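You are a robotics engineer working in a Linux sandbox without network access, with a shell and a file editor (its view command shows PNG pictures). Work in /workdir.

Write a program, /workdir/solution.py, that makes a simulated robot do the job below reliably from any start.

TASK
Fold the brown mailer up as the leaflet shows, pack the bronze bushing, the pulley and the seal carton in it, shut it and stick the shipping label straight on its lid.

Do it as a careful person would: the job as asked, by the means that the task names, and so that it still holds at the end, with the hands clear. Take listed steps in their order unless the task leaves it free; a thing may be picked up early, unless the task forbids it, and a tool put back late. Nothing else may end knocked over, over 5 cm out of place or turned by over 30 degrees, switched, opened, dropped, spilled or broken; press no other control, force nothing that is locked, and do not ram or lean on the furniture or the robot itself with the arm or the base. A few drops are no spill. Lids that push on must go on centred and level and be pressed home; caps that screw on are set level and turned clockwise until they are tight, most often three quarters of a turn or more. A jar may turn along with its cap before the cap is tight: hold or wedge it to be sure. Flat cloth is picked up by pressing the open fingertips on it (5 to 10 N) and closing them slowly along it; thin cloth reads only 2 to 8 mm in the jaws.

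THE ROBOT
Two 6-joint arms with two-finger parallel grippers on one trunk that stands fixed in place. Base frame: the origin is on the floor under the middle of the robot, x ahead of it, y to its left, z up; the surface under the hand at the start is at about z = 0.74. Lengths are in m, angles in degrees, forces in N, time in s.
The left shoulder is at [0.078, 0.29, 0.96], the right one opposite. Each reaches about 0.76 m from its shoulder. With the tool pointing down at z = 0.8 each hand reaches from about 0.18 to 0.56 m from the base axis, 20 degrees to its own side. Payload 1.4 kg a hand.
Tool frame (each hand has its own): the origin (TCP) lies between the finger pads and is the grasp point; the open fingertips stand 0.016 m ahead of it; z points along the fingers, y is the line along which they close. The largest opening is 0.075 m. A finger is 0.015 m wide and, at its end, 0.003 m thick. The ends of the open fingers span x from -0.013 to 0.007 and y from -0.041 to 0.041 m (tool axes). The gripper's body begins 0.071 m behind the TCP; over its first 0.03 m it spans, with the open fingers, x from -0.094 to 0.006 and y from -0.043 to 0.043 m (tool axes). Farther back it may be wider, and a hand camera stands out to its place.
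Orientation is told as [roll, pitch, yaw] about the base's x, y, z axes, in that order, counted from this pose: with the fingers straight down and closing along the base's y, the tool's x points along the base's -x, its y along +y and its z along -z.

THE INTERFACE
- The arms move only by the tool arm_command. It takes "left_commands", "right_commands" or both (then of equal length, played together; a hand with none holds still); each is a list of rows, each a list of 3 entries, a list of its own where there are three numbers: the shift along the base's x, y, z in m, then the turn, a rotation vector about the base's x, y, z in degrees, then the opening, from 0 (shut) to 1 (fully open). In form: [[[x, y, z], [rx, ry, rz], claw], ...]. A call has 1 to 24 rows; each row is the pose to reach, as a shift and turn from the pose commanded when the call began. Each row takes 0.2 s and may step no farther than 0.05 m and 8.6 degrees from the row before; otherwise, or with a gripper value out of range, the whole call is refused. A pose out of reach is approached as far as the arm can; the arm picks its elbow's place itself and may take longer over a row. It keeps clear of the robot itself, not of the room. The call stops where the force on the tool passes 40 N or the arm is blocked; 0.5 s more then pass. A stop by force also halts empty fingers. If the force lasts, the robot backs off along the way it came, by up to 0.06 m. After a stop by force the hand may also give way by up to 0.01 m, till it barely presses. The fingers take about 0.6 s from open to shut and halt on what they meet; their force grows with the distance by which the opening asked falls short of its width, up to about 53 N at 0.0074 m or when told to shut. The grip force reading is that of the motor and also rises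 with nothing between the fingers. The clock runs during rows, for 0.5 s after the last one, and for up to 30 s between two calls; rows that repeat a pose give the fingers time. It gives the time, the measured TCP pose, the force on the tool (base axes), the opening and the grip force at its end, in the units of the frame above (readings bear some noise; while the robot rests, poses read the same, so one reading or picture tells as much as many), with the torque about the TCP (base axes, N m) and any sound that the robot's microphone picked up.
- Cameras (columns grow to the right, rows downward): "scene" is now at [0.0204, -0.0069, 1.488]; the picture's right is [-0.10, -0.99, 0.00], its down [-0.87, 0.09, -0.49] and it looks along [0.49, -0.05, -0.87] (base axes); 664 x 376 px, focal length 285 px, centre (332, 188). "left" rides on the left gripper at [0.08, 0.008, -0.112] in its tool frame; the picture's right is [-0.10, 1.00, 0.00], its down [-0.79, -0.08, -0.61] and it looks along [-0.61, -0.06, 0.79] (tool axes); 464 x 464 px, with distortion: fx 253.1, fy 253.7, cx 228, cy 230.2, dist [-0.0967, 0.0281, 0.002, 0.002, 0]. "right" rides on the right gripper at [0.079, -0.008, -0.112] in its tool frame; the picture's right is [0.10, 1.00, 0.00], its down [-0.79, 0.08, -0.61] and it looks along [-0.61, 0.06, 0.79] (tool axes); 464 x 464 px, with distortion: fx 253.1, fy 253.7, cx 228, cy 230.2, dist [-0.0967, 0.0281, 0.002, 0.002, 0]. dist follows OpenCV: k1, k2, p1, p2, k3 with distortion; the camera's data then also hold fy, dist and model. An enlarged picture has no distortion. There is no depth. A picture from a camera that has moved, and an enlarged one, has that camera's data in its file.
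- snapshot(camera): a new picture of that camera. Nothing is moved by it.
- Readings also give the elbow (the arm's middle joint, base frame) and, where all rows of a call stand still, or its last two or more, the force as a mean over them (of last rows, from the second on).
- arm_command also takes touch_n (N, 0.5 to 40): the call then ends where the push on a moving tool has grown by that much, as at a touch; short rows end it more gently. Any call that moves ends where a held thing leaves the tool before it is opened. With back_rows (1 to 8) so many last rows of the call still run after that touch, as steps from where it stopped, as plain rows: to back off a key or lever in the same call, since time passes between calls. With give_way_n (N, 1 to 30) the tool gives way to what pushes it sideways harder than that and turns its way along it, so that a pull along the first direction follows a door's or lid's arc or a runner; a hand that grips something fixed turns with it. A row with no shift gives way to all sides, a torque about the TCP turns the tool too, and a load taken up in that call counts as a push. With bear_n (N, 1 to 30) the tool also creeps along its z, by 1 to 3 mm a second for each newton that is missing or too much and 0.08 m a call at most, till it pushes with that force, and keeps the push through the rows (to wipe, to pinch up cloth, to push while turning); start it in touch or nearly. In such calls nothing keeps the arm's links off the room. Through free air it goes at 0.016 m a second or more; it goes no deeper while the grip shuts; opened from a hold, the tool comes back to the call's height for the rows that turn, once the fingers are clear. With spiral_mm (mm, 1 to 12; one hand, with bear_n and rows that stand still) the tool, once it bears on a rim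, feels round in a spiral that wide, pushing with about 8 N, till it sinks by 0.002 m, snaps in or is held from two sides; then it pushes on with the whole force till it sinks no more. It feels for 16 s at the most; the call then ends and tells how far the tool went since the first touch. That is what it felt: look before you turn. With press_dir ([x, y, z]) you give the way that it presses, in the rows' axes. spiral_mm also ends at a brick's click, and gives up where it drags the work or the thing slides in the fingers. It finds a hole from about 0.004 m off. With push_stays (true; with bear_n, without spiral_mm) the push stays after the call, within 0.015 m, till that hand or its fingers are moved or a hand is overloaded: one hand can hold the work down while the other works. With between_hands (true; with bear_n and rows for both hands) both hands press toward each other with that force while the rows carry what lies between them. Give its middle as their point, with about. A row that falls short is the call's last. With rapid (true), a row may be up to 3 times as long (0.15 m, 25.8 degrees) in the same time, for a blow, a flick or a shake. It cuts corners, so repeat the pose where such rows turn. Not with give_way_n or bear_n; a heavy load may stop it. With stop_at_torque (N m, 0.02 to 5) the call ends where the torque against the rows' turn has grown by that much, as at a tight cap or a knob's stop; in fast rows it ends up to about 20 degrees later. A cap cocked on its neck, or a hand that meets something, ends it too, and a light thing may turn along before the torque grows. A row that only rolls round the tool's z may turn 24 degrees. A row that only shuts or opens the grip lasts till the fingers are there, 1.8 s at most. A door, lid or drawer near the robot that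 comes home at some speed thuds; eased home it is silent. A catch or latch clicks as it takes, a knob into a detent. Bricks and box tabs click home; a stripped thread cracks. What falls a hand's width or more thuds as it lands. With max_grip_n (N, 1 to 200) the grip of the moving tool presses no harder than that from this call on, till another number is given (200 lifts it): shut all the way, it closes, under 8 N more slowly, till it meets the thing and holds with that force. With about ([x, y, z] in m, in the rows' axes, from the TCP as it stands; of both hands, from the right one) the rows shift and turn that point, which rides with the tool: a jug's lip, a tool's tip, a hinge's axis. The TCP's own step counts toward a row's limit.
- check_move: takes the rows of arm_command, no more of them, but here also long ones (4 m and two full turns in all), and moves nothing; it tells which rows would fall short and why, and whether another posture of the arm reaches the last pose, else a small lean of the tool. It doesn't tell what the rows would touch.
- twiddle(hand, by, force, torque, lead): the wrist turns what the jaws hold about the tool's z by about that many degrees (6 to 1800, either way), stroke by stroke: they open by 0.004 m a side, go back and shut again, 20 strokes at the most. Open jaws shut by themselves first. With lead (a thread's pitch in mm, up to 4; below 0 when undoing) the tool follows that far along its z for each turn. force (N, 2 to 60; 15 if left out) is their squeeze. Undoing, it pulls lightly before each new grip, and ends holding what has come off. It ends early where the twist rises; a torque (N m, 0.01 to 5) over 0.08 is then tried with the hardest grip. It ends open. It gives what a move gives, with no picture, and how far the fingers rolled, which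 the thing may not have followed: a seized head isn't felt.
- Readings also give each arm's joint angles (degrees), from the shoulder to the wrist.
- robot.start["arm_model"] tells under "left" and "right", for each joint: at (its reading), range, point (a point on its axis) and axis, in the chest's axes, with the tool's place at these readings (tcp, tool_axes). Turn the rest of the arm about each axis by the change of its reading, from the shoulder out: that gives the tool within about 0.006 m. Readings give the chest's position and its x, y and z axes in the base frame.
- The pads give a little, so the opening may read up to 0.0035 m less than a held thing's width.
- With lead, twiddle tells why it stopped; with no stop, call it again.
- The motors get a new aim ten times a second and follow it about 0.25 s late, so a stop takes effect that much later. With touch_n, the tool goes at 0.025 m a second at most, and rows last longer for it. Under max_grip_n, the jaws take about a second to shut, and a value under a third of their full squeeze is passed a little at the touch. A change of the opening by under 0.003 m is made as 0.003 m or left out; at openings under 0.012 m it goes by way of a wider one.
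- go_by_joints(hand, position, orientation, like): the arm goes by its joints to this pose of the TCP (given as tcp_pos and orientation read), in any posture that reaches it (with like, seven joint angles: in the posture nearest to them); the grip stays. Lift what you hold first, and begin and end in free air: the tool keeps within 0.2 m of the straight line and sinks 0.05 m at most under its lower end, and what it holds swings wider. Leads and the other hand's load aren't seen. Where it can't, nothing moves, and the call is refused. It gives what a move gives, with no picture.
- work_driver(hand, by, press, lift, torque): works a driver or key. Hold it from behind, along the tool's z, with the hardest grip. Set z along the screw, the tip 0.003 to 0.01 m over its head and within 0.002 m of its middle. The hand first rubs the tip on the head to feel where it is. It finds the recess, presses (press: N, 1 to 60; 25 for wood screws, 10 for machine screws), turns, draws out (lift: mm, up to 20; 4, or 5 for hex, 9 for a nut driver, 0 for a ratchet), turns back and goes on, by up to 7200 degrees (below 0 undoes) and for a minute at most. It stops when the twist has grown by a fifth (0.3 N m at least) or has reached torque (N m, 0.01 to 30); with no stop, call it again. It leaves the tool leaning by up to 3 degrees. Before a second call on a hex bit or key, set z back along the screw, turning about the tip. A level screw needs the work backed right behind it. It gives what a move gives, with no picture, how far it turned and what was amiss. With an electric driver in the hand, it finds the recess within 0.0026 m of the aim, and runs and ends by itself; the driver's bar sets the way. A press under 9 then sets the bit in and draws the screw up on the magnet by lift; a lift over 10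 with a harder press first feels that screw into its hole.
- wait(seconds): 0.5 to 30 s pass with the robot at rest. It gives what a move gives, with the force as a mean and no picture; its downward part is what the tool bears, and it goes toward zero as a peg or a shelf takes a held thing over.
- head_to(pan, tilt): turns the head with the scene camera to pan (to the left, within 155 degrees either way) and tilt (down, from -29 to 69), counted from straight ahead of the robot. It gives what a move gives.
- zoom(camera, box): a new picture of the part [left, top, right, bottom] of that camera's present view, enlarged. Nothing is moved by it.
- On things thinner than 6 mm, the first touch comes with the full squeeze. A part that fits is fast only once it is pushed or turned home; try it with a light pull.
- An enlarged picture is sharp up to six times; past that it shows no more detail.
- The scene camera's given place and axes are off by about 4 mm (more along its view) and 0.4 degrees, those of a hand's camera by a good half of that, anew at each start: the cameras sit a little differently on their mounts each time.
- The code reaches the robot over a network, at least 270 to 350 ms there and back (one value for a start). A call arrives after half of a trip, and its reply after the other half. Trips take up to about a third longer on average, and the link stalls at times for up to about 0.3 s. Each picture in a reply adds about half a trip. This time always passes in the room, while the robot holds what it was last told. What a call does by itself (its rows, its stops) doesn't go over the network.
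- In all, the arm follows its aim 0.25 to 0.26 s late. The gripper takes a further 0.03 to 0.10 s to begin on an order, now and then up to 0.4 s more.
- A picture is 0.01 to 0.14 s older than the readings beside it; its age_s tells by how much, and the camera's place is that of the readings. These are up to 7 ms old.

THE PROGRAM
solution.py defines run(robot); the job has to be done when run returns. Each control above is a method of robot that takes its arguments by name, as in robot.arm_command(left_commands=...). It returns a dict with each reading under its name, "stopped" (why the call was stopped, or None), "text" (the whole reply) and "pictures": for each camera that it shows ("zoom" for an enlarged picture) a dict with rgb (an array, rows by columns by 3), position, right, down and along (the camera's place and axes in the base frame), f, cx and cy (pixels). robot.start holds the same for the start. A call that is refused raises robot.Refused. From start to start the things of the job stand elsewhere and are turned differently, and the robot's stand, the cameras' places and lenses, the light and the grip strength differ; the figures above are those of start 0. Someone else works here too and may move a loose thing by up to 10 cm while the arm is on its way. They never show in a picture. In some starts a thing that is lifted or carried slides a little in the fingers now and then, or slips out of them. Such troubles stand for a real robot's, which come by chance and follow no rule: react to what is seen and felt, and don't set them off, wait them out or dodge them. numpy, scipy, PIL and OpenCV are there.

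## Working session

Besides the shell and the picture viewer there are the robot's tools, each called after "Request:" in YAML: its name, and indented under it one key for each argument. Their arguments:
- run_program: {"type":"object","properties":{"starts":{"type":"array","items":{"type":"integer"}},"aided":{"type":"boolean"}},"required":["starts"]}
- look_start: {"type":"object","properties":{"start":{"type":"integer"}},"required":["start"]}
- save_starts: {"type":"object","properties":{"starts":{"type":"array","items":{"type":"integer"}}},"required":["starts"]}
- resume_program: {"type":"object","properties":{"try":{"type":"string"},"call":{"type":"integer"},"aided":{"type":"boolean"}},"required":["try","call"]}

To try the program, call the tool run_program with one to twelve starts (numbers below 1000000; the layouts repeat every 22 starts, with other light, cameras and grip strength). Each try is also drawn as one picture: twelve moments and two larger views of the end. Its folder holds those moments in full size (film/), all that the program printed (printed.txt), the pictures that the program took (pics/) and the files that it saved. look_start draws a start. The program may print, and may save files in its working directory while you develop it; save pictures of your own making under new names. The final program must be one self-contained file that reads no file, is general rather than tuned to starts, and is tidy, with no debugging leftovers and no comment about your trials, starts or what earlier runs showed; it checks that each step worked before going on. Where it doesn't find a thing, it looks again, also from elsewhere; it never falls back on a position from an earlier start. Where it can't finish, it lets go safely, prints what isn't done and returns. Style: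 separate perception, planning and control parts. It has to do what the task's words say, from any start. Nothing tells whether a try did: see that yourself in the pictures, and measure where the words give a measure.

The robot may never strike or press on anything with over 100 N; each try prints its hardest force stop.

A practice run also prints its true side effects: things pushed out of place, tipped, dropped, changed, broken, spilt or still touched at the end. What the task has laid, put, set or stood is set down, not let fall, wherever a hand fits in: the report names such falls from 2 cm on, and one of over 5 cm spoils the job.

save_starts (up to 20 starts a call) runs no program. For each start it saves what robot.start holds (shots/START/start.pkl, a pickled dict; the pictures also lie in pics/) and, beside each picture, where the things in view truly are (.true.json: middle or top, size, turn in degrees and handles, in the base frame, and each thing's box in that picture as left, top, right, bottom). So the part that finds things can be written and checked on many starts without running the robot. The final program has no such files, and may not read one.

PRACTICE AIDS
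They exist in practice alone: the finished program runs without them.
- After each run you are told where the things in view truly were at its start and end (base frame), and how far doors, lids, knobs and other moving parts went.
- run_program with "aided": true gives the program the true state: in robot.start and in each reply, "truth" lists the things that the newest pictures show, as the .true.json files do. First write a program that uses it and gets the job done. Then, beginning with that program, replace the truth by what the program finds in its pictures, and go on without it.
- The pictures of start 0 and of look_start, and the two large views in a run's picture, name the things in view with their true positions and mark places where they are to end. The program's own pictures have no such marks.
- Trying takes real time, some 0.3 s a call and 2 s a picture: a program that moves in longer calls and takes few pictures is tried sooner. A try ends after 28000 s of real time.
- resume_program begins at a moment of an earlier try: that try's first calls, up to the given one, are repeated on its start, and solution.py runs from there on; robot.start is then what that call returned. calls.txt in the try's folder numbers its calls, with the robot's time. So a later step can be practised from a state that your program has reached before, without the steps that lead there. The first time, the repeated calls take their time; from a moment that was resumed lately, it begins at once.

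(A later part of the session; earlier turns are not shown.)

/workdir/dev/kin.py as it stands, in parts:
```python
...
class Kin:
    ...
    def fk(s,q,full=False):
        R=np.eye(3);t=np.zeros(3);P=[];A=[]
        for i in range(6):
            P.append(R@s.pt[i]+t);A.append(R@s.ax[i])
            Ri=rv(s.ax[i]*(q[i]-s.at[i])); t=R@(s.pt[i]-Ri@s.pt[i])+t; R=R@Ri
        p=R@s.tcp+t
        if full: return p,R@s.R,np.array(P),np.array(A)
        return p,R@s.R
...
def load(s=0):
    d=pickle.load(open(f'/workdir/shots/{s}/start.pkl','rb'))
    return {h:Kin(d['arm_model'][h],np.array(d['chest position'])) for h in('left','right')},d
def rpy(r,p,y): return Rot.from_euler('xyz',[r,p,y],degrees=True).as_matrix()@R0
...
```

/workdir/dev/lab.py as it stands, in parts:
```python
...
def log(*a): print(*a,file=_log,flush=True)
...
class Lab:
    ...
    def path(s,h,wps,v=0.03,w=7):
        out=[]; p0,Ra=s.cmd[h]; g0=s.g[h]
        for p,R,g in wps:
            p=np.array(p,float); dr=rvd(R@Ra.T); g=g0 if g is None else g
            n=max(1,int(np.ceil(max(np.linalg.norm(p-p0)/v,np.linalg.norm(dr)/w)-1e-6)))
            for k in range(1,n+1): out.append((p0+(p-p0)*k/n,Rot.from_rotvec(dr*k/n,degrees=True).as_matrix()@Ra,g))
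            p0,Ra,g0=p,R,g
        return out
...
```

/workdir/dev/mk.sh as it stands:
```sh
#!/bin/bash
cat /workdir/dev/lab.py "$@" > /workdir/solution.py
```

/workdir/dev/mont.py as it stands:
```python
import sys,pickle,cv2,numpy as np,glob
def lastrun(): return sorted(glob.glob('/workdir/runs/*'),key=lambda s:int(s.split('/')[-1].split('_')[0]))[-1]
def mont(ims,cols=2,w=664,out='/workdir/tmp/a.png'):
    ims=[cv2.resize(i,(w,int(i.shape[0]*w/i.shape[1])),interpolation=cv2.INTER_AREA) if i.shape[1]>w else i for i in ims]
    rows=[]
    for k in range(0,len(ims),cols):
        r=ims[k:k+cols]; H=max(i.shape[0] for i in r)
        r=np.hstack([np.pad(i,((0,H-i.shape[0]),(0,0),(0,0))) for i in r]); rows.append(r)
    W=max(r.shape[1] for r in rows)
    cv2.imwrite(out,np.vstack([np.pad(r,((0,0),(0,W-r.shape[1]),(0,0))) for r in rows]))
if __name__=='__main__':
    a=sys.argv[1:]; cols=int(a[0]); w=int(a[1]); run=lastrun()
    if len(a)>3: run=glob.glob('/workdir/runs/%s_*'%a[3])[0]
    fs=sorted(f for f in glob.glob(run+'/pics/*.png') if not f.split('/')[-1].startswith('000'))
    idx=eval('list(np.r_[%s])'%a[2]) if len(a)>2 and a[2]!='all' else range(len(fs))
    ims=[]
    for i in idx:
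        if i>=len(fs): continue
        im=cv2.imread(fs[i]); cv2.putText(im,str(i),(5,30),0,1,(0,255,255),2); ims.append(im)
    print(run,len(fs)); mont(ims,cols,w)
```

View /workdir/tmp/rect.png

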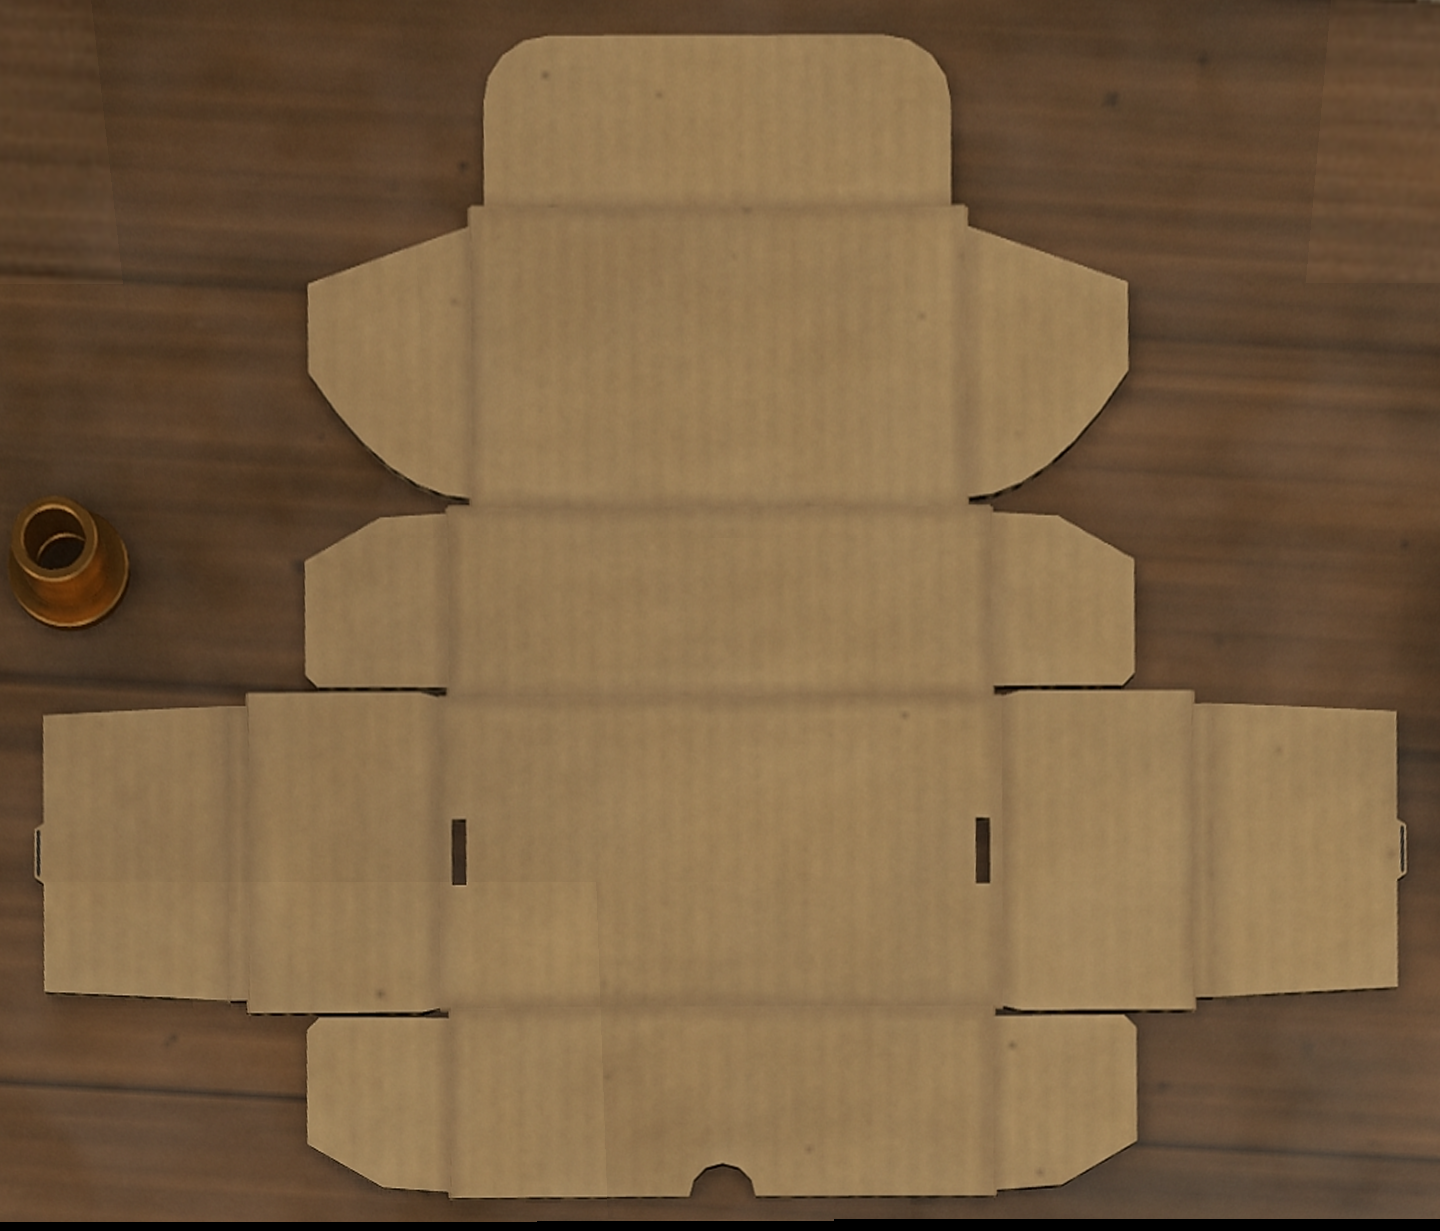

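```bash
cd /workdir && cat > dev/model.py <<'E'
import numpy as np, cv2
from scipy.spatial.transform import Rotation as Rot
T=0.0028
def _m(pts,sx=1,sy=1): return np.array(pts,float)*[sx*1e-3,sy*1e-3]
def panels():
    P={}
    def add(n,parent,pivot,axis,pts): P[n]=dict(parent=parent,pivot=np.array([pivot[0]*1e-3,pivot[1]*1e-3,T/2]),axis=np.array(axis,float),poly=pts)
    add('bottom',None,(0,0),(1,0,0),_m([(-93.2,-51.7),(93.2,-51.7),(93.2,51.7),(-93.2,51.7)]))
    add('front wall','bottom',(0,-51.7),(-1,0,0),_m([(-91.2,-51.7),(-91.2,-114.6),(-11,-114.6),(-8,-107),(0,-104),(8,-107),(11,-114.6),(91.2,-114.6),(91.2,-51.7)]))
    add('back wall','bottom',(0,51.7),(1,0,0),_m([(-91.2,51.7),(91.2,51.7),(91.2,114.6),(-91.2,114.6)]))
    add('lid','back wall',(0,114.6),(1,0,0),_m([(-83.3,114.6),(83.3,114.6),(83.3,215.3),(-83.3,215.3)]))
    add('tuck flap','lid',(0,214.2),(1,0,0),_m([(-78,214.2),(78,214.2),(78,249),(75,260),(67,268.5),(56,271.8),(-56,271.8),(-67,268.5),(-75,260),(-78,249)]))
    for side,s in(('left',-1),('right',1)):
        ax=(0,-s,0)
        ear=[(90,55),(134.5,55),(138.3,59),(138.3,97),(114,111.3),(90,113.3)]
        add(side+' front ear','front wall',(s*90,0),ax,_m(ear,s,-1))
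        add(side+' back ear','back wall',(s*90,0),ax,_m(ear,s,1))
        add(side+' outer wall','bottom',(s*93.2,0),ax,_m([(93.2,-51.7),(99,-53.3),(157.7,-53.3),(157.7,53.3),(99,53.3),(93.2,51.7)],s))
        add(side+' wall top',side+' outer wall',(s*156.3,0),ax,_m([(156.3,-49.2),(163,-49.2),(163,49.2),(156.3,49.2)],s))
        add(side+' inner wall',side+' wall top',(s*163,0),ax,_m([(163,-49.2),(225.6,-46.2),(225.6,46.2),(163,49.2)],s))
        add(side+' lid wing','lid',(s*82,0),ax,_m([(82,117.7),(94,119.5),(107,127),(120.5,138.7),(136.7,159.5),(136.7,189.5),(82,208.6)],s))
    return P
PAN=panels()
def frames(ang):
    F={}
    for n,p in PAN.items():
        if p['parent'] is None: F[n]=(np.eye(3),np.zeros(3)); continue
        Rp,tp=F[p['parent']]; R=Rot.from_rotvec(p['axis']*np.radians(ang.get(n,0))).as_matrix()
        F[n]=(Rp@R,Rp@(p['pivot']-R@p['pivot'])+tp)
    return F
def proj(c,P):
    d=P-c['position']; z=d@c['along']; x=d@c['right']/z; y=d@c['down']/z
    if 'dist' in c:
        k1,k2,p1,p2,k3=c['dist']; r2=np.minimum(x*x+y*y,2.5); g=1+k1*r2+k2*r2*r2
        x,y=x*g+2*p1*x*y+p2*(r2+2*x*x),y*g+p1*(r2+2*y*y)+2*p2*x*y
    return np.stack([c['cx']+c['f']*x,c['cy']+c.get('fy',c['f'])*y],-1)
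def outline(step=0.004):
    pts=[];nrm=[]
    def inside(q): return any(cv2.pointPolygonTest((p['poly']*1000).astype(np.float32),(float(q[0]*1000),float(q[1]*1000)),False)>=0 for p in PAN.values())
    for p in PAN.values():
        V=p['poly']; sg=np.sign(cv2.contourArea(V.astype(np.float32),True))
        for a,b in zip(V,np.roll(V,-1,0)):
            l=np.linalg.norm(b-a); n=sg*np.array([(b-a)[1],-(b-a)[0]])/l
            k=max(1,int(l/step))
            for t in (np.arange(k)+.5)/k:
                q=a+t*(b-a)
                if not inside(q+n*0.001) and not inside(q+n*0.006): pts.append(q);nrm.append(n)
    return np.array(pts),np.array(nrm)
E
cat > dev/cal.py <<'E'
import sys;sys.path.insert(0,'/workdir/dev')
from model import *
from kin import *
from scipy.optimize import minimize,least_squares
from scipy.ndimage import map_coordinates
np.set_printoptions(suppress=True,precision=2,linewidth=200)
pts,nrm=outline()
def moved(c,x,piv):
    R=Rot.from_rotvec(x[:3]).as_matrix(); d=dict(c)
    for k in('right','down','along'): d[k]=R@c[k]
    d['position']=R@(c['position']-piv)+piv+x[3:]; return d
def fit(pic,c0,B,piv):
    W=lambda q,z=T:np.c_[q,np.full(len(q),z)]@B.T+c0
    rgb=pic['rgb'].astype(np.float32); L=np.log(rgb[...,1]+5); sat=(rgb[...,0]-rgb[...,2])/(rgb[...,0]+5)
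    ok=(cv2.GaussianBlur(sat,(0,0),1)>0.2); ok=cv2.erode(ok.astype(np.uint8),np.ones((3,3)))>0
    th=np.log(cv2.threshold(pic['rgb'][...,1][ok],0,255,cv2.THRESH_OTSU)[0]+5)
    C=np.where(ok,np.clip((L-th)/0.15,-1,1),0).astype(np.float32)
    x=np.zeros(6); sc=np.r_[[0.01]*3,[0.003]*3]
    for sg,off in((10,.015),(5,.008),(2,.004)):
        G=cv2.GaussianBlur(C,(0,0),sg)
        def cost(y):
            c=moved(pic,y*sc,piv); a=proj(c,W(pts-nrm*off)); b=proj(c,W(pts+nrm*off))
            return -np.mean(map_coordinates(G,a.T[::-1],order=1)-map_coordinates(G,b.T[::-1],order=1))+1e-4*(y@y)
        x=minimize(cost,x/sc,method='BFGS',options=dict(eps=0.05,maxiter=40)).x*sc
    for rng in(5,3,2):
        c=moved(pic,x,piv); u=proj(c,W(pts)); tg=proj(c,W(pts+nrm[:,::-1]*[1e-3,-1e-3]))-u; n=tg[:,::-1]*[1,-1]; n/=np.linalg.norm(n,axis=1)[:,None]
        n*=np.sign(((proj(c,W(pts+nrm*1e-3))-u)*n).sum(1))[:,None]
        s=np.arange(-rng-2,rng+2.01,.25); Q=u[:,None]+n[:,None]*s[None,:,None]
        pr=map_coordinates(rgb[...,1],[Q[...,1],Q[...,0]],order=1); okk=map_coordinates(ok.astype(float),[Q[...,1],Q[...,0]],order=1).min(1)>.9
        g=pr[:,:-6]-pr[:,6:]; k=g.argmax(1); good=okk&(g.max(1)>0.15*pr.max(1)); tgt=u+n*s[3:-3][k][:,None]
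        f=lambda y:np.r_[((proj(moved(pic,y*sc,piv),W(pts[good]))-tgt[good])*n[good]).sum(1),0.02*y]
        r=least_squares(f,x/sc,loss='soft_l1',f_scale=0.5); x=r.x*sc
    return x,good.sum(),np.median(np.abs(r.fun)),proj(moved(pic,x,piv),W(pts))
if __name__=='__main__':
    import glob,mont
    rec=pickle.load(open(glob.glob('/workdir/runs/%s_*'%sys.argv[1])[0]+'/rec.pkl','rb')); ims=[];out=[]
    for r in rec:
        h=r['cam']
        if h not in('left','right'): continue
        m=[t for t in r['truth'] if t['name']=='brown mailer']
        if not m: continue
        m=m[0]; c0=np.array(m['centre'][:2]+[0.74]); B=Rot.from_euler('z',m['yaw'],degrees=True).as_matrix()
        p=np.array(r['read'][h+'_tcp_pos']); R=rpy(*r['read'][h+'_orientation'])
        x,n,e,uv=fit(r['pic'],c0,B,p); q=np.array(r['read'][h+'_joint angles'])[[0,1,3,4,5,6]]
        print(h,np.round(q),'rot',np.degrees(x[:3]),'tool',np.degrees(R.T@x[:3]),'dp',x[3:]*1000,n,round(e,2))
        out.append((h,q,p,R,x,n,e))
        im=r['pic']['rgb'][:,:,::-1].copy()
        for u in uv: cv2.circle(im,tuple(np.round(u).astype(int).tolist()),1,(0,255,0),-1)
        ims.append(im)
    mont.mont(ims[:8],4,330); pickle.dump(out,open('/workdir/tmp/cal_%s.pkl'%sys.argv[1],'wb'))
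E
python3 dev/cal.py 007
```

```text
right [ 46.  34. 103.  26. 108. -31.] rot [-1.28 -0.82  1.37] tool [ 1.    0.37 -1.75] dp [ 1.76 -2.54  0.69] 230 0.25
right [ 44.  27. 110.  16. 100.  98.] rot [-2.02 -1.32  1.62] tool [-0.17 -1.34 -2.57] dp [-0.74 -5.06 -2.95] 222 0.2
right [ 32.  44.  67.  69. 104.  12.] rot [-0.43 -0.79  1.78] tool [ 0.57 -1.   -1.63] dp [0.71 0.43 0.65] 181 0.23
right [ 50.  40.  94.  41. 109.  14.] rot [-1.28 -0.51  1.85] tool [ 1.03 -0.24 -2.05] dp [ 1.61 -3.05 -0.88] 288 0.25
right [ 27.  41.  72.  62.  57. -12.] rot [-0.25 -2.44  1.43] tool [ 1.34 -0.64 -2.42] dp [ 2.99 -0.22 -1.94] 283 0.0
right [ 34.  31. 109.  16.  89.  42.] rot [-1.39 -1.31  1.71] tool [ 0.56 -0.9  -2.33] dp [ 0.04 -5.32 -0.5 ] 187 0.09
right [ 51.  55.  40.  75. 105.  61.] rot [-0.49 -1.41  1.95] tool [-0.43 -1.4  -1.97] dp [ 2.65  2.68 -1.42] 282 0.01
right [ 26.  26. 114.  11.  60.  -5.] rot [-1.07 -2.05  0.96] tool [ 1.19 -0.21 -2.19] dp [ 0.4  -1.82 -0.72] 315 0.22
right [ 44.  10. 131.  14. 122.  81.] rot [-1.91 -0.84  1.6 ] tool [-0.38 -1.18 -2.32] dp [-1.01 -4.67  0.46] 172 0.18
right [ 32.  19. 126.   4.  77.  -7.] rot [-1.05 -2.12  1.2 ] tool [ 1.23 -0.62 -2.27] dp [ 0.68 -2.02  1.15] 309 0.23
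right [ 61.  41.  82.  36. 102. -17.] rot [-1.   -1.4   1.85] tool [ 0.95 -0.01 -2.34] dp [ 1.83  1.85 -1.67] 180 0.23
right [ 52.  52.  55.  58.  83. -35.] rot [-0.48 -1.85  1.69] tool [ 1.35  0.33 -2.13] dp [ 3.46  1.88 -2.54] 159 0.21
right [ 34.  45.  68.  54.  79. -24.] rot [-0.87 -1.47  1.77] tool [ 1.12  0.15 -2.19] dp [ 3.05 -2.1  -1.43] 254 0.22
right [ 36.  31. 102.  20.  53. -14.] rot [-1.07 -2.22  1.06] tool [ 1.32  0.57 -2.26] dp [ 2.49 -3.55 -3.37] 175 0.04
right [ 56.  24. 100.  25. 104.  71.] rot [-1.73 -1.85  1.63] tool [ 0.2  -1.32 -2.7 ] dp [ 1.2  -2.44 -2.81] 275 0.02
right [ 44.  58.  51.  54.  72. -33.] rot [-0.57 -1.87  1.61] tool [ 1.13  0.42 -2.23] dp [ 2.83  1.63 -2.29] 137 0.25
```

View /workdir/tmp/a.png

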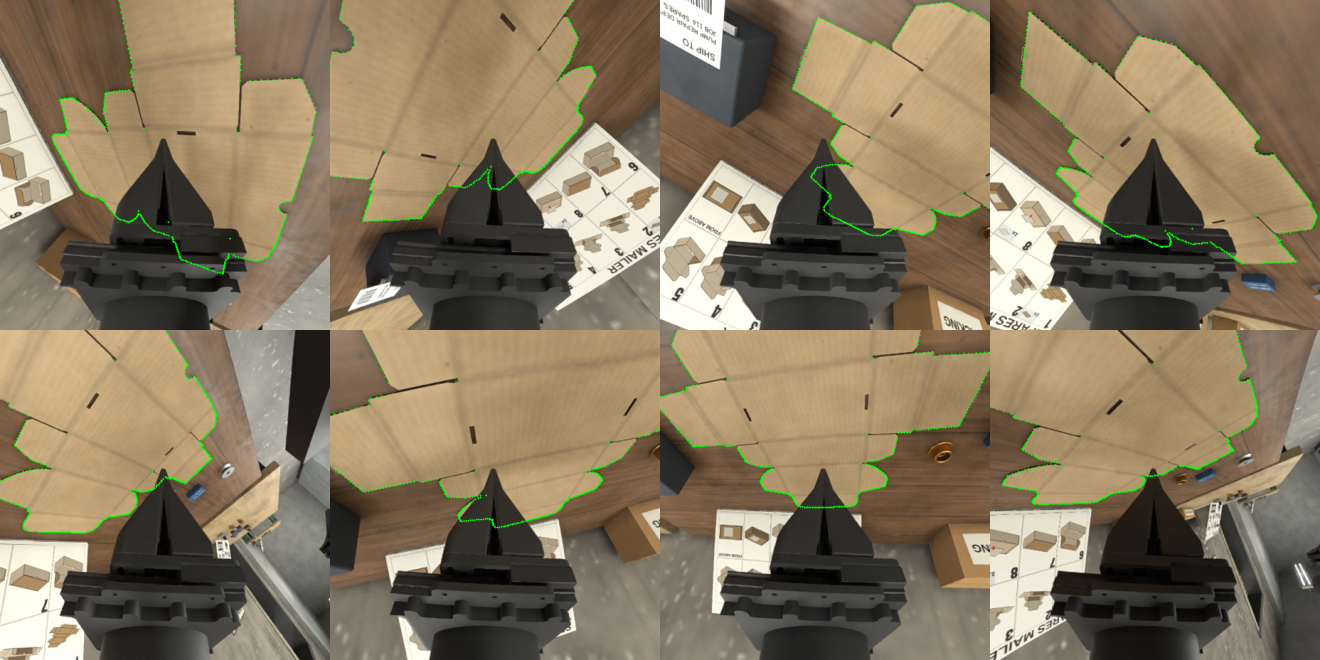

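```bash
cd /workdir && cat > dev/cal2.py <<'E'
import sys;sys.path.insert(0,'/workdir/dev')
from kin import *
np.set_printoptions(suppress=True,precision=2,linewidth=200)
out=pickle.load(open('/workdir/tmp/cal_%s.pkl'%sys.argv[1],'rb')); K,_=load(0)
def sk(v): return np.array([[0,-v[2],v[1]],[v[2],0,-v[0]],[-v[1],v[0],0]])
for h in('left','right'):
  o=[x for x in out if x[0]==h and x[6]<0.5]
  if not o: continue
  for use in ('j','jc','jcg','jcgb'):
    A=[];b=[]
    for _,q,p,R,x,n,e in o:
        pp,RR,P,Ax=K[h].fk(np.radians(q),True)
        J=np.vstack([Ax.T,np.cross(Ax,pp-P).T]); cols=[J]
        if 'c' in use:
            cam=np.array([0.08,0,-0.112]); cols.append(np.vstack([R,-sk(-R@cam)@R])*0.3); cols.append(np.vstack([0*R,R])*0.15)
        if 'g' in use:
            ms=[(1,(P[1]+P[2])/2,1.3),(2,(P[2]+P[3])/2,1.0),(3,P[4],0.45),(4,P[5],0.35),(5,pp-0.09*RR[:,2]-0.04*RR[:,0],0.7)]
            tau=np.array([sum(Ax[j]@np.cross(c-P[j],[0,0,-9.81*m]) for i,c,m in ms if i>=j) for j in range(6)])
            cols.append((J*tau)[:,1:5]*0.3)
        if 'b' in use: cols.append(np.eye(6)[:,2:5]*0.2)
        W=np.array([0.2]*3+[1]*3)[:,None]
        A.append(W*np.hstack(cols)); b.append(W[:,0]*x)
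    A=np.vstack(A);b=np.concatenate(b); s=np.linalg.solve(A.T@A+(0.0007/0.02)**2*np.eye(A.shape[1]),A.T@b); r=(b-A@s).reshape(-1,6)
    print(h,use,np.degrees(s),'res deg',np.degrees(r[:,:3].std(0)/0.2),'mm',1000*r[:,3:].std(0))
E
python3 dev/cal2.py 007; python3 - <<'E'
import pickle,numpy as np
np.set_printoptions(suppress=True,precision=4,linewidth=200)
import sys;sys.path.insert(0,'/workdir/dev')
from kin import *
K,_=load(0)
rec=pickle.load(open('/workdir/runs/007_start8/rec.pkl','rb'))
for r in rec[8:14]:
    q=np.array(r['read']['right_joint angles'])[[0,1,3,4,5,6]]; p,R=K['right'].fk(np.radians(q))
    Rr=rpy(*r['read']['right_orientation']); pr=np.array(r['read']['right_tcp_pos'])
    print(1000*(p-pr), Rot.from_matrix(R@Rr.T).as_rotvec(degrees=True), Rr.T@(r['pic']['position']-pr), Rr.T@r['pic']['along'])
E
```

```text
right j [ 0.26 -0.29  0.87 -1.06  1.15 -1.96] res deg [0.35 0.23 0.23] mm [0.67 1.92 1.41]
right jc [ 0.22 -0.08  1.07 -1.35  1.12 -1.82  0.11 -0.28 -0.61 -0.55  0.13 -0.76] res deg [0.34 0.23 0.24] mm [0.79 1.54 1.25]
right jcg [ 0.22 -0.3   1.31 -1.39  1.13 -1.83  0.04 -0.34 -0.6  -0.48  0.12 -0.54  0.06 -0.21  0.95  0.67] res deg [0.31 0.21 0.23] mm [0.82 1.55 1.28]
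right jcgb [-0.01 -0.66  1.32 -1.49  1.1  -2.14 -0.27 -0.27 -0.68 -0.46  0.05 -0.51  0.1   0.02  1.02  0.84 -0.7  -0.1   0.66] res deg [0.29 0.2  0.23] mm [0.77 1.53 1.21]
[-0.0367 -0.1482 -0.1897] [-0.0397  0.0012  0.0699] [ 0.0772 -0.0104 -0.1102] [-0.6153  0.0641  0.7857]
[ 0.0852 -0.0666  0.3012] [-0.0549 -0.0104 -0.032 ] [ 0.0806 -0.0035 -0.111 ] [-0.6157  0.0465  0.7866]
[0.1286 0.0874 0.4648] [ 0.0002 -0.0878  0.0332] [ 0.0796 -0.0102 -0.1121] [-0.6037  0.0664  0.7944]
[-0.2988 -0.6169 -0.1669] [-0.0397  0.0317 -0.0311] [ 0.0786 -0.0054 -0.1078] [-0.6233  0.0525  0.7803]
[ 0.1675 -0.4036 -0.2443] [-0.0489  0.0272 -0.0757] [ 0.0814 -0.0057 -0.1129] [-0.5971  0.0772  0.7983]
[-0.1868 -0.0046 -0.3668] [-0.0014  0.0746  0.0208] [ 0.0784 -0.0044 -0.1088] [-0.6239  0.0451  0.7802]
```

```bash
cd /workdir
cat > dev/lab.py <<'E'
import numpy as np, time, pickle, cv2
from scipy.spatial.transform import Rotation as Rot
np.set_printoptions(suppress=True,precision=4,linewidth=220)
R0=np.diag([-1.,1,-1]); D=np.pi/180; HANDS=('left','right')
def rpy(r,p,y): return Rot.from_euler('xyz',[r,p,y],degrees=True).as_matrix()@R0
def rv(v): return cv2.Rodrigues(np.asarray(v,float))[0]
def lg(R): return Rot.from_matrix(R).as_rotvec()
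def unit(v): v=np.array(v,float); return v/np.linalg.norm(v)
def rot(axis,deg): return rv(unit(axis)*deg*D)
def frame(z,x):
    z=unit(z); x=np.array(x,float); x=unit(x-z*(x@z)); return np.column_stack([x,np.cross(z,x),z])
_log=open('log.txt','w')
def log(*a): print(*a,file=_log,flush=True)
TIP=np.array([0,0,0.016])
KP=np.array([80,80,80,10,10,10.]); FR=np.array([0.25,1.1,0.7,0.3,0.3,0.3])*D; LAG=np.array([0,0,0,0.3,0.3,0.3])
class Kin:
    def __init__(s,h):
        y=0.3 if h=='left' else -0.3; m=1 if h=='right' else -1
        s.at=np.radians([0,0,90,90,90,0]); s.rng=np.radians([[-148,173],[-88,118],[2,175],[-88,88],[2,178],[-118,118]])
        s.pt=np.array([[.06,y,.919],[.08,y,.96],[.08,y,1.224],[.325,y,1.284],[.3645,y,1.21],[.325,y,1.1747]])
        s.ax=np.array([[0,0,m],[0,1,0],[0,1,0],[0,1,0],[-m,0,0],[0,0,-m]],float)
        s.tcp=np.array([.281,y,1.0436]); s.R=R0
    def fk(s,q,full=False):
        R=np.eye(3);t=np.zeros(3);P=[];A=[]
        for i in range(6):
            P.append(R@s.pt[i]+t);A.append(R@s.ax[i])
            Ri=rv(s.ax[i]*(q[i]-s.at[i])); t=R@(s.pt[i]-Ri@s.pt[i])+t; R=R@Ri
        p=R@s.tcp+t
        if full: return p,R@s.R,np.array(P),np.array(A)
        return p,R@s.R
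    def ik(s,p,R,q0,it=60):
        q=q0.copy()
        for _ in range(it):
            pp,RR,P,A=s.fk(q,True)
            e=np.r_[p-pp,0.2*lg(R@RR.T)]
            if np.linalg.norm(e)<2e-5: break
            J=np.vstack([np.cross(A,pp-P).T,0.2*A.T])
            dq=J.T@np.linalg.solve(J@J.T+2e-5*np.eye(6),e)
            dq*=min(1,0.3/np.abs(dq).max())
            q=np.clip(q+dq,s.rng[:,0]+D,s.rng[:,1]-D)
        return q,np.linalg.norm(e)
class Arm:
    def __init__(s,h,r):
        s.h=h; s.K=Kin(h); s.off=np.zeros(6); s.read(r); s.resync(); s.g=min(1,r[h+'_gripper_width']/0.075)
    def read(s,r): s.q=np.array(r[s.h+'_joint angles'])[[0,1,3,4,5,6]]*D; s.F=np.array(r[s.h+'_contact_force']); s.Tq=np.array(r[s.h+'_ft_torque']); s.w=r[s.h+'_gripper_width']
    def resync(s): s.qc=s.q.copy(); s.qd=s.q.copy(); s.dirn=np.zeros(6); s.f=np.zeros(3); s.trim=np.zeros(6)
    def tip(s,q=None):
        p,R=s.K.fk((s.q if q is None else q)+s.off); return p+R@TIP,R
    def goal(s): return s.tip(s.qd)
    def plan(s,wps,v=0.02,w=5):
        """wps: (tip, R, grip, force). Returns rows (qd,qc,g,f,dirn)"""
        rows=[]; p0,Ra=s.goal(); g0=s.g; f0=s.f; qd=s.qd; dirn=s.dirn
        for p,R,g,f in wps:
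            p=p0 if p is None else np.array(p,float); R=Ra if R is None else R; g=g0 if g is None else g; f=np.zeros(3) if f is None else np.array(f,float); dr=lg(R@Ra.T)
            n=max(1,int(np.ceil(max(np.linalg.norm(p-p0)/v,np.linalg.norm(dr)/(w*D),np.linalg.norm(f-f0)/3)-1e-6)))
            for k in range(1,n+1):
                a=k/n; pp=p0+(p-p0)*a; RR=rv(dr*a)@Ra; ff=f0+(f-f0)*a
                q,e=s.K.ik(pp-RR@TIP,RR,qd+s.off)
                if e>1e-3: raise ValueError(f'{s.h} cannot reach {pp} {np.round(q/D)} {e}')
                _,_,P,A=s.K.fk(q,True); q=q-s.off
                dirn=np.clip(dirn+(q-qd)/(0.25*D),-1,1)
                rows.append((q,q+dirn*FR+np.cross(A,pp-P)@ff/KP+s.trim,g,ff,dirn)); qd=q
            p0,Ra,g0,f0=p,R,g,f
        return rows
class Lab:
    def __init__(s,robot):
        s.r=robot; s.rec=[]; s.truth={}; s.n=0
        s.A={h:Arm(h,robot.start) for h in HANDS}; s.scene=robot.start.get('pictures',{}).get('scene'); s.take(robot.start); s.n=0; s.marks={}
    def take(s,r):
        s.n+=1
        if 'left_tcp_pos' in r:
            s.last=r
            for a in s.A.values(): a.read(r)
        for t in r.get('truth',[]) or []: s.truth[t['name'].replace('brown mailer ','')]=t
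        s.now={t['name'].replace('brown mailer ',''):t['now'] for t in r.get('truth',[]) or [] if 'now' in t}
        return r
    def play(s,P,hold=0,**kw):
        n=max(len(v) for v in P.values())+hold
        for h in P: P[h]=P[h]+[P[h][-1]]*(n-len(P[h]))
        for i in range(0,n,24):
            a={}
            for h,v in P.items():
                A=s.A[h]; p0,Ra=A.K.fk(A.qc); a[h+'_commands']=[]
                for row in v[i:i+24]:
                    p,R=A.K.fk(row[1]); a[h+'_commands'].append([(p-p0).tolist(),(lg(R@Ra.T)/D).tolist(),float(row[2])])
            r=s.take(s.r.arm_command(**a,**kw))
            for h,v in P.items():
                A=s.A[h]; A.qd,A.qc,A.g,A.f,A.dirn=v[min(i+23,n-1)]
            ex={k:v for k,v in r.items() if not any(k.startswith(x) for x in('left_','right_','chest','head','truth','pict','text','time','left joints','right joints')) and v is not None}
            if ex: log('   EXTRA',ex)
            if r['stopped'] or any('reach' in k for k in r):
                for h in P: s.A[h].resync()
                raise RuntimeError('stopped')
        return r
    def go(s,h,wps,v=0.02,w=5,hold=0,**kw): return s.play({h:s.A[h].plan(wps,v,w)},hold,**kw)
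    def move(s,h,p=None,R=None,g=None,f=None,**kw): return s.go(h,[(p,R,g,f)],**kw)
    def settle(s,h,n=1):
        A=s.A[h]
        for _ in range(n):
            e=A.qd-A.q; dirn=np.where(np.abs(e)>0.15*D,np.sign(e),A.dirn)
            qc=np.where(dirn==A.dirn,A.qc+np.where(np.abs(e)>0.1*D,0.7*e,0),A.qd+0.9*dirn*FR)
            s.play({h:[(A.qd,qc,A.g,A.f,dirn)]},hold=2)
    def wait(s,t): return s.take(s.r.wait(seconds=t))
    def show(s,h,tag=''):
        A=s.A[h]; p,R=A.tip(); pg,Rg=A.goal(); c,B=s.box() if 'brown mailer' in s.truth else (np.zeros(3),np.eye(3))
        log(tag,h[0],'tip',np.round(1000*B.T@(p-c),1),'lag',np.round(1000*B.T@(pg-p),1),'F',np.round(B.T@A.F,1),'w',A.w)
    def ang(s,tag=''):
        m=s.truth['brown mailer']; log('  #%d'%s.n,tag,m['centre'],m['yaw'],m['tilt'],{''.join(w[0] for w in k.split()):round(v) for k,v in sorted(s.now.items()) if abs(v)>1})
    def keep(s,cam,pic,r): s.rec.append(dict(cam=cam,pic=pic,off={h:s.A[h].off for h in HANDS},read={k:v for k,v in s.last.items() if k not in('pictures','text','truth')},truth=r.get('truth'))); return pic
    def snap(s,cam):
        r=s.take(s.r.snapshot(camera=cam)); pic=r['pictures'][cam]
        if cam=='scene': s.scene=pic
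        return s.keep(cam,pic,r)
    def look(s,p,half=0.15):
        c=s.scene; d=np.array(p)-c['position']; z=d@c['along']
        u=c['cx']+c['f']*d@c['right']/z; v=c['cy']+c['f']*d@c['down']/z
        hh=min(c['f']*half/z,186); hw=hh*664/376
        u=np.clip(u,hw,664-hw); v=np.clip(v,hh,376-hh)
        r=s.take(s.r.zoom(camera='scene',box=[int(u-hw),int(v-hh),int(u+hw),int(v+hh)])); return s.keep('zoom',r['pictures']['zoom'],r)
    def box(s):
        m=s.truth['brown mailer']; return np.array(m['centre'][:2]+[0.74]),rot([0,0,1],m['yaw'])
    def mark(s,name):
        sc={k:v for k,v in s.scene.items() if k!='rgb'}
        s.marks[name]=pickle.dumps(dict(A={h:{k:v for k,v in s.A[h].__dict__.items() if k!='K'} for h in HANDS},scene=sc,truth=s.truth,n=s.n)); log('MARK',name,'call',s.n)
    def restore(s,blob):
        d=pickle.loads(blob); s.scene=d['scene']; s.truth=d['truth']; s.n=d['n']
        for h in HANDS: s.A[h].__dict__.update(d['A'][h])
    def save(s): pickle.dump(s.rec,open('rec.pkl','wb')); pickle.dump(s.marks,open('marks.pkl','wb'))
def run(robot):
    if 'left_tcp_pos' not in robot.start: robot.start.update(pickle.load(open('/workdir/shots/0/start.pkl','rb')))
    L=Lab(robot)
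    if 'RESUME' in globals(): L.restore(RESUME)
    try: exp(L)
    except Exception:
        import traceback; log(traceback.format_exc()); L.look([0.42,0,0.78],0.22)
    finally: L.save()
E
cat > dev/mk.py <<'E'
import sys,glob,pickle
s=open('/workdir/dev/lab.py').read()+open(sys.argv[1]).read()
if len(sys.argv)>2:
    d=glob.glob('/workdir/runs/%s_*'%sys.argv[2])[0]; b=pickle.load(open(d+'/marks.pkl','rb'))[sys.argv[3]]
    s+='\nRESUME='+repr(b)+'\n'; print(d.split('/')[-1],'call',pickle.loads(b)['n'])
open('/workdir/solution.py','w').write(s)
E
cat > dev/e3.py <<'E'
def exp(L):
    rng=np.random.default_rng(1); Dd=[]
    L.play({h:L.A[h].plan([([0.22,s*0.42,0.95],rpy(0,0,s*20),0,None)],0.03) for h,s in(('left',1),('right',-1))})
    for h,s in(('left',1),('right',-1)):
        A=L.A[h]; n=0
        L.move(h,[0.33,s*0.1,0.9],rpy(0,0,0))
        while n<10:
            p=np.array([rng.uniform(0.33,0.47),0.04+s*rng.uniform(-0.05,0.14),rng.uniform(0.79,0.86)]); R=rpy(-s*rng.uniform(-25,35),rng.uniform(-35,10),-s*rng.uniform(-60,110))
            try: P=A.plan([(p,R,0,None)])
            except ValueError: continue
            if any(np.any(r[0]<A.K.rng[:,0]+0.1) or np.any(r[0]>A.K.rng[:,1]-0.1) or r[0][2]<0.4 for r in P): continue
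            L.play({h:P},hold=3); e0=A.goal()[0]-A.tip()[0]; eq=(A.qd-A.q)/D
            L.settle(h); e1=A.goal()[0]-A.tip()[0]; L.wait(1); L.snap(h); n+=1
            log(h,np.round(eq,1),np.round(e0*1000,1),np.round(e1*1000,1),np.round((A.goal()[0]-A.tip()[0])*1000,1))
        L.move(h,[0.33,s*0.1,0.9],rpy(0,0,0)); L.move(h,[0.22,s*0.42,0.95],rpy(0,0,s*20))
    h='right';A=L.A[h]
    L.move(h,[0.3,-0.16,0.9],rpy(0,0,0)); L.move(h,[0.3,-0.16,0.76]); L.move(h,[0.3,-0.16,0.742],v=0.005)
    for f in([0,0,0],[0,0,-5],[0,0,-10],[0,0,-20],[4,0,-20],[8,0,-20],[-4,0,-20],[-8,0,-20],[0,4,-20],[0,8,-20],[0,-4,-20],[0,-8,-20],[0,0,-20],[0,0,-5]):
        L.move(h,f=f,hold=3); r=L.wait(1); p,R,P,Ax=A.K.fk(A.q,True); F=np.array(r['right_mean force'])
        tau=-(np.cross(Ax,p-P)@F+Ax@A.Tq); log(f,F,np.round(1000*A.tip()[0],1),np.round(tau,2),np.round((A.qc-A.q)/D,1)); Dd.append((tau,A.qc-A.q))
        if f[2]==-20 and (abs(f[0])==8 or abs(f[1])==8) or f[2]==0: L.snap(h)
    t,d=np.array(Dd).transpose(1,0,2); log('kp',[(np.polyfit(d[:,j],t[:,j],1)) for j in range(6)])
E
python3 dev/mk.py dev/e3.py
```

```text
(no output)
```

Request:
run_program:
  starts: [8]
  aided: true

```text
start 8: the program ran to its end; ended at 237 s after 123 calls; force stops 0; side effects: none; picture: runs/008_start8/film.png
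truly, at the start (base frame, m): brown mailer middle [0.4, 0.042, 0.741], turned -87.0 degrees; bronze bushing middle [0.482, 0.263, 0.749], turned 91.0 degrees; brown mailer inside top [0.404, 0.042, 0.743], turned -87.0 degrees; pulley middle [0.33, 0.369, 0.748], turned -67.0 degrees; seal carton middle [0.436, 0.342, 0.748], turned 1.0 degrees; shipping label middle [0.414, -0.281, 0.815], turned -88.0 degrees; brown mailer left inner wall middle [0.388, 0.235, 0.741], turned to -0.0 degrees (shut 90.0, open 0.0); brown mailer left wall top middle [0.39, 0.201, 0.741], turned to -0.0 degrees (shut 90.0, open 0.0); brown mailer left front ear middle [0.312, 0.149, 0.741], turned to -0.0 degrees (shut 90.0, open 0.0); brown mailer left outer wall middle [0.392, 0.166, 0.741], turned to -0.0 degrees (shut 90.0, open 0.0); brown mailer right front ear middle [0.325, -0.076, 0.741], turned to -0.0 degrees (shut 90.0, open 0.0); brown mailer front wall middle [0.317, 0.037, 0.741], turned to 0.0 degrees (shut 90.0, open 0.0); brown mailer right outer wall middle [0.407, -0.083, 0.741], turned to -0.0 degrees (shut 90.0, open 0.0); brown mailer left back ear middle [0.475, 0.159, 0.741], turned to 0.0 degrees (shut 90.0, open 0.0); brown mailer right wall top middle [0.409, -0.118, 0.741], turned to -0.0 degrees (shut 90.0, open 0.0); brown mailer right inner wall middle [0.411, -0.152, 0.741], turned to -0.0 degrees (shut 90.0, open 0.0)
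truly, at the end (base frame, m): brown mailer middle [0.4, 0.042, 0.741], turned -87.0 degrees; bronze bushing middle [0.482, 0.263, 0.749], turned 91.0 degrees; brown mailer inside top [0.404, 0.042, 0.743], turned -87.0 degrees; pulley middle [0.33, 0.369, 0.748], turned -67.0 degrees; seal carton middle [0.436, 0.342, 0.748], turned 1.0 degrees; shipping label middle [0.414, -0.281, 0.815], turned -88.0 degrees; brown mailer right front ear middle [0.325, -0.076, 0.741], turned to -0.0 degrees (shut 90.0, open 0.0); brown mailer right inner wall middle [0.411, -0.152, 0.741], turned to -0.0 degrees (shut 90.0, open 0.0); brown mailer right wall top middle [0.409, -0.118, 0.741], turned to -0.0 degrees (shut 90.0, open 0.0); brown mailer right outer wall middle [0.407, -0.083, 0.741], turned to -0.0 degrees (shut 90.0, open 0.0); brown mailer front wall middle [0.317, 0.037, 0.741], turned to 0.0 degrees (shut 90.0, open 0.0); label feeder middle [0.461, -0.28, 0.777], turned -88.0 degrees; brown mailer right back ear middle [0.488, -0.066, 0.741], turned to 0.0 degrees (shut 90.0, open 0.0); brown mailer back wall middle [0.483, 0.046, 0.741], turned to -0.0 degrees (shut 90.0, open 0.0); brown mailer right lid wing middle [0.57, -0.054, 0.741], turned to 0.0 degrees (shut 90.0, open 0.0); brown mailer left front ear middle [0.312, 0.149, 0.741], turned to -0.0 degrees (shut 90.0, open 0.0)
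truly, parts that move: brown mailer left inner wall turns from 90 (shut) to 0 (open) degrees: -0 at the start, -0 to -0 on the way, -0 at the end; brown mailer left wall top turns from 90 (shut) to 0 (open) degrees: -0 at the start, -0 to -0 on the way, -0 at the end; brown mailer left front ear turns from 90 (shut) to 0 (open) degrees: -0 at the start, -0 to -0 on the way, -0 at the end; brown mailer left outer wall turns from 90 (shut) to 0 (open) degrees: -0 at the start, -0 to -0 on the way, -0 at the end; brown mailer right front ear turns from 90 (shut) to 0 (open) degrees: -0 at the start, -0 to -0 on the way, -0 at the end; brown mailer front wall turns from 90 (shut) to 0 (open) degrees: 0 at the start, 0 to 0 on the way, 0 at the end; brown mailer right outer wall turns from 90 (shut) to 0 (open) degrees: -0 at the start, -0 to -0 on the way, -0 at the end; brown mailer left back ear turns from 90 (shut) to 0 (open) degrees: 0 at the start, 0 to 0 on the way, 0 at the end
```

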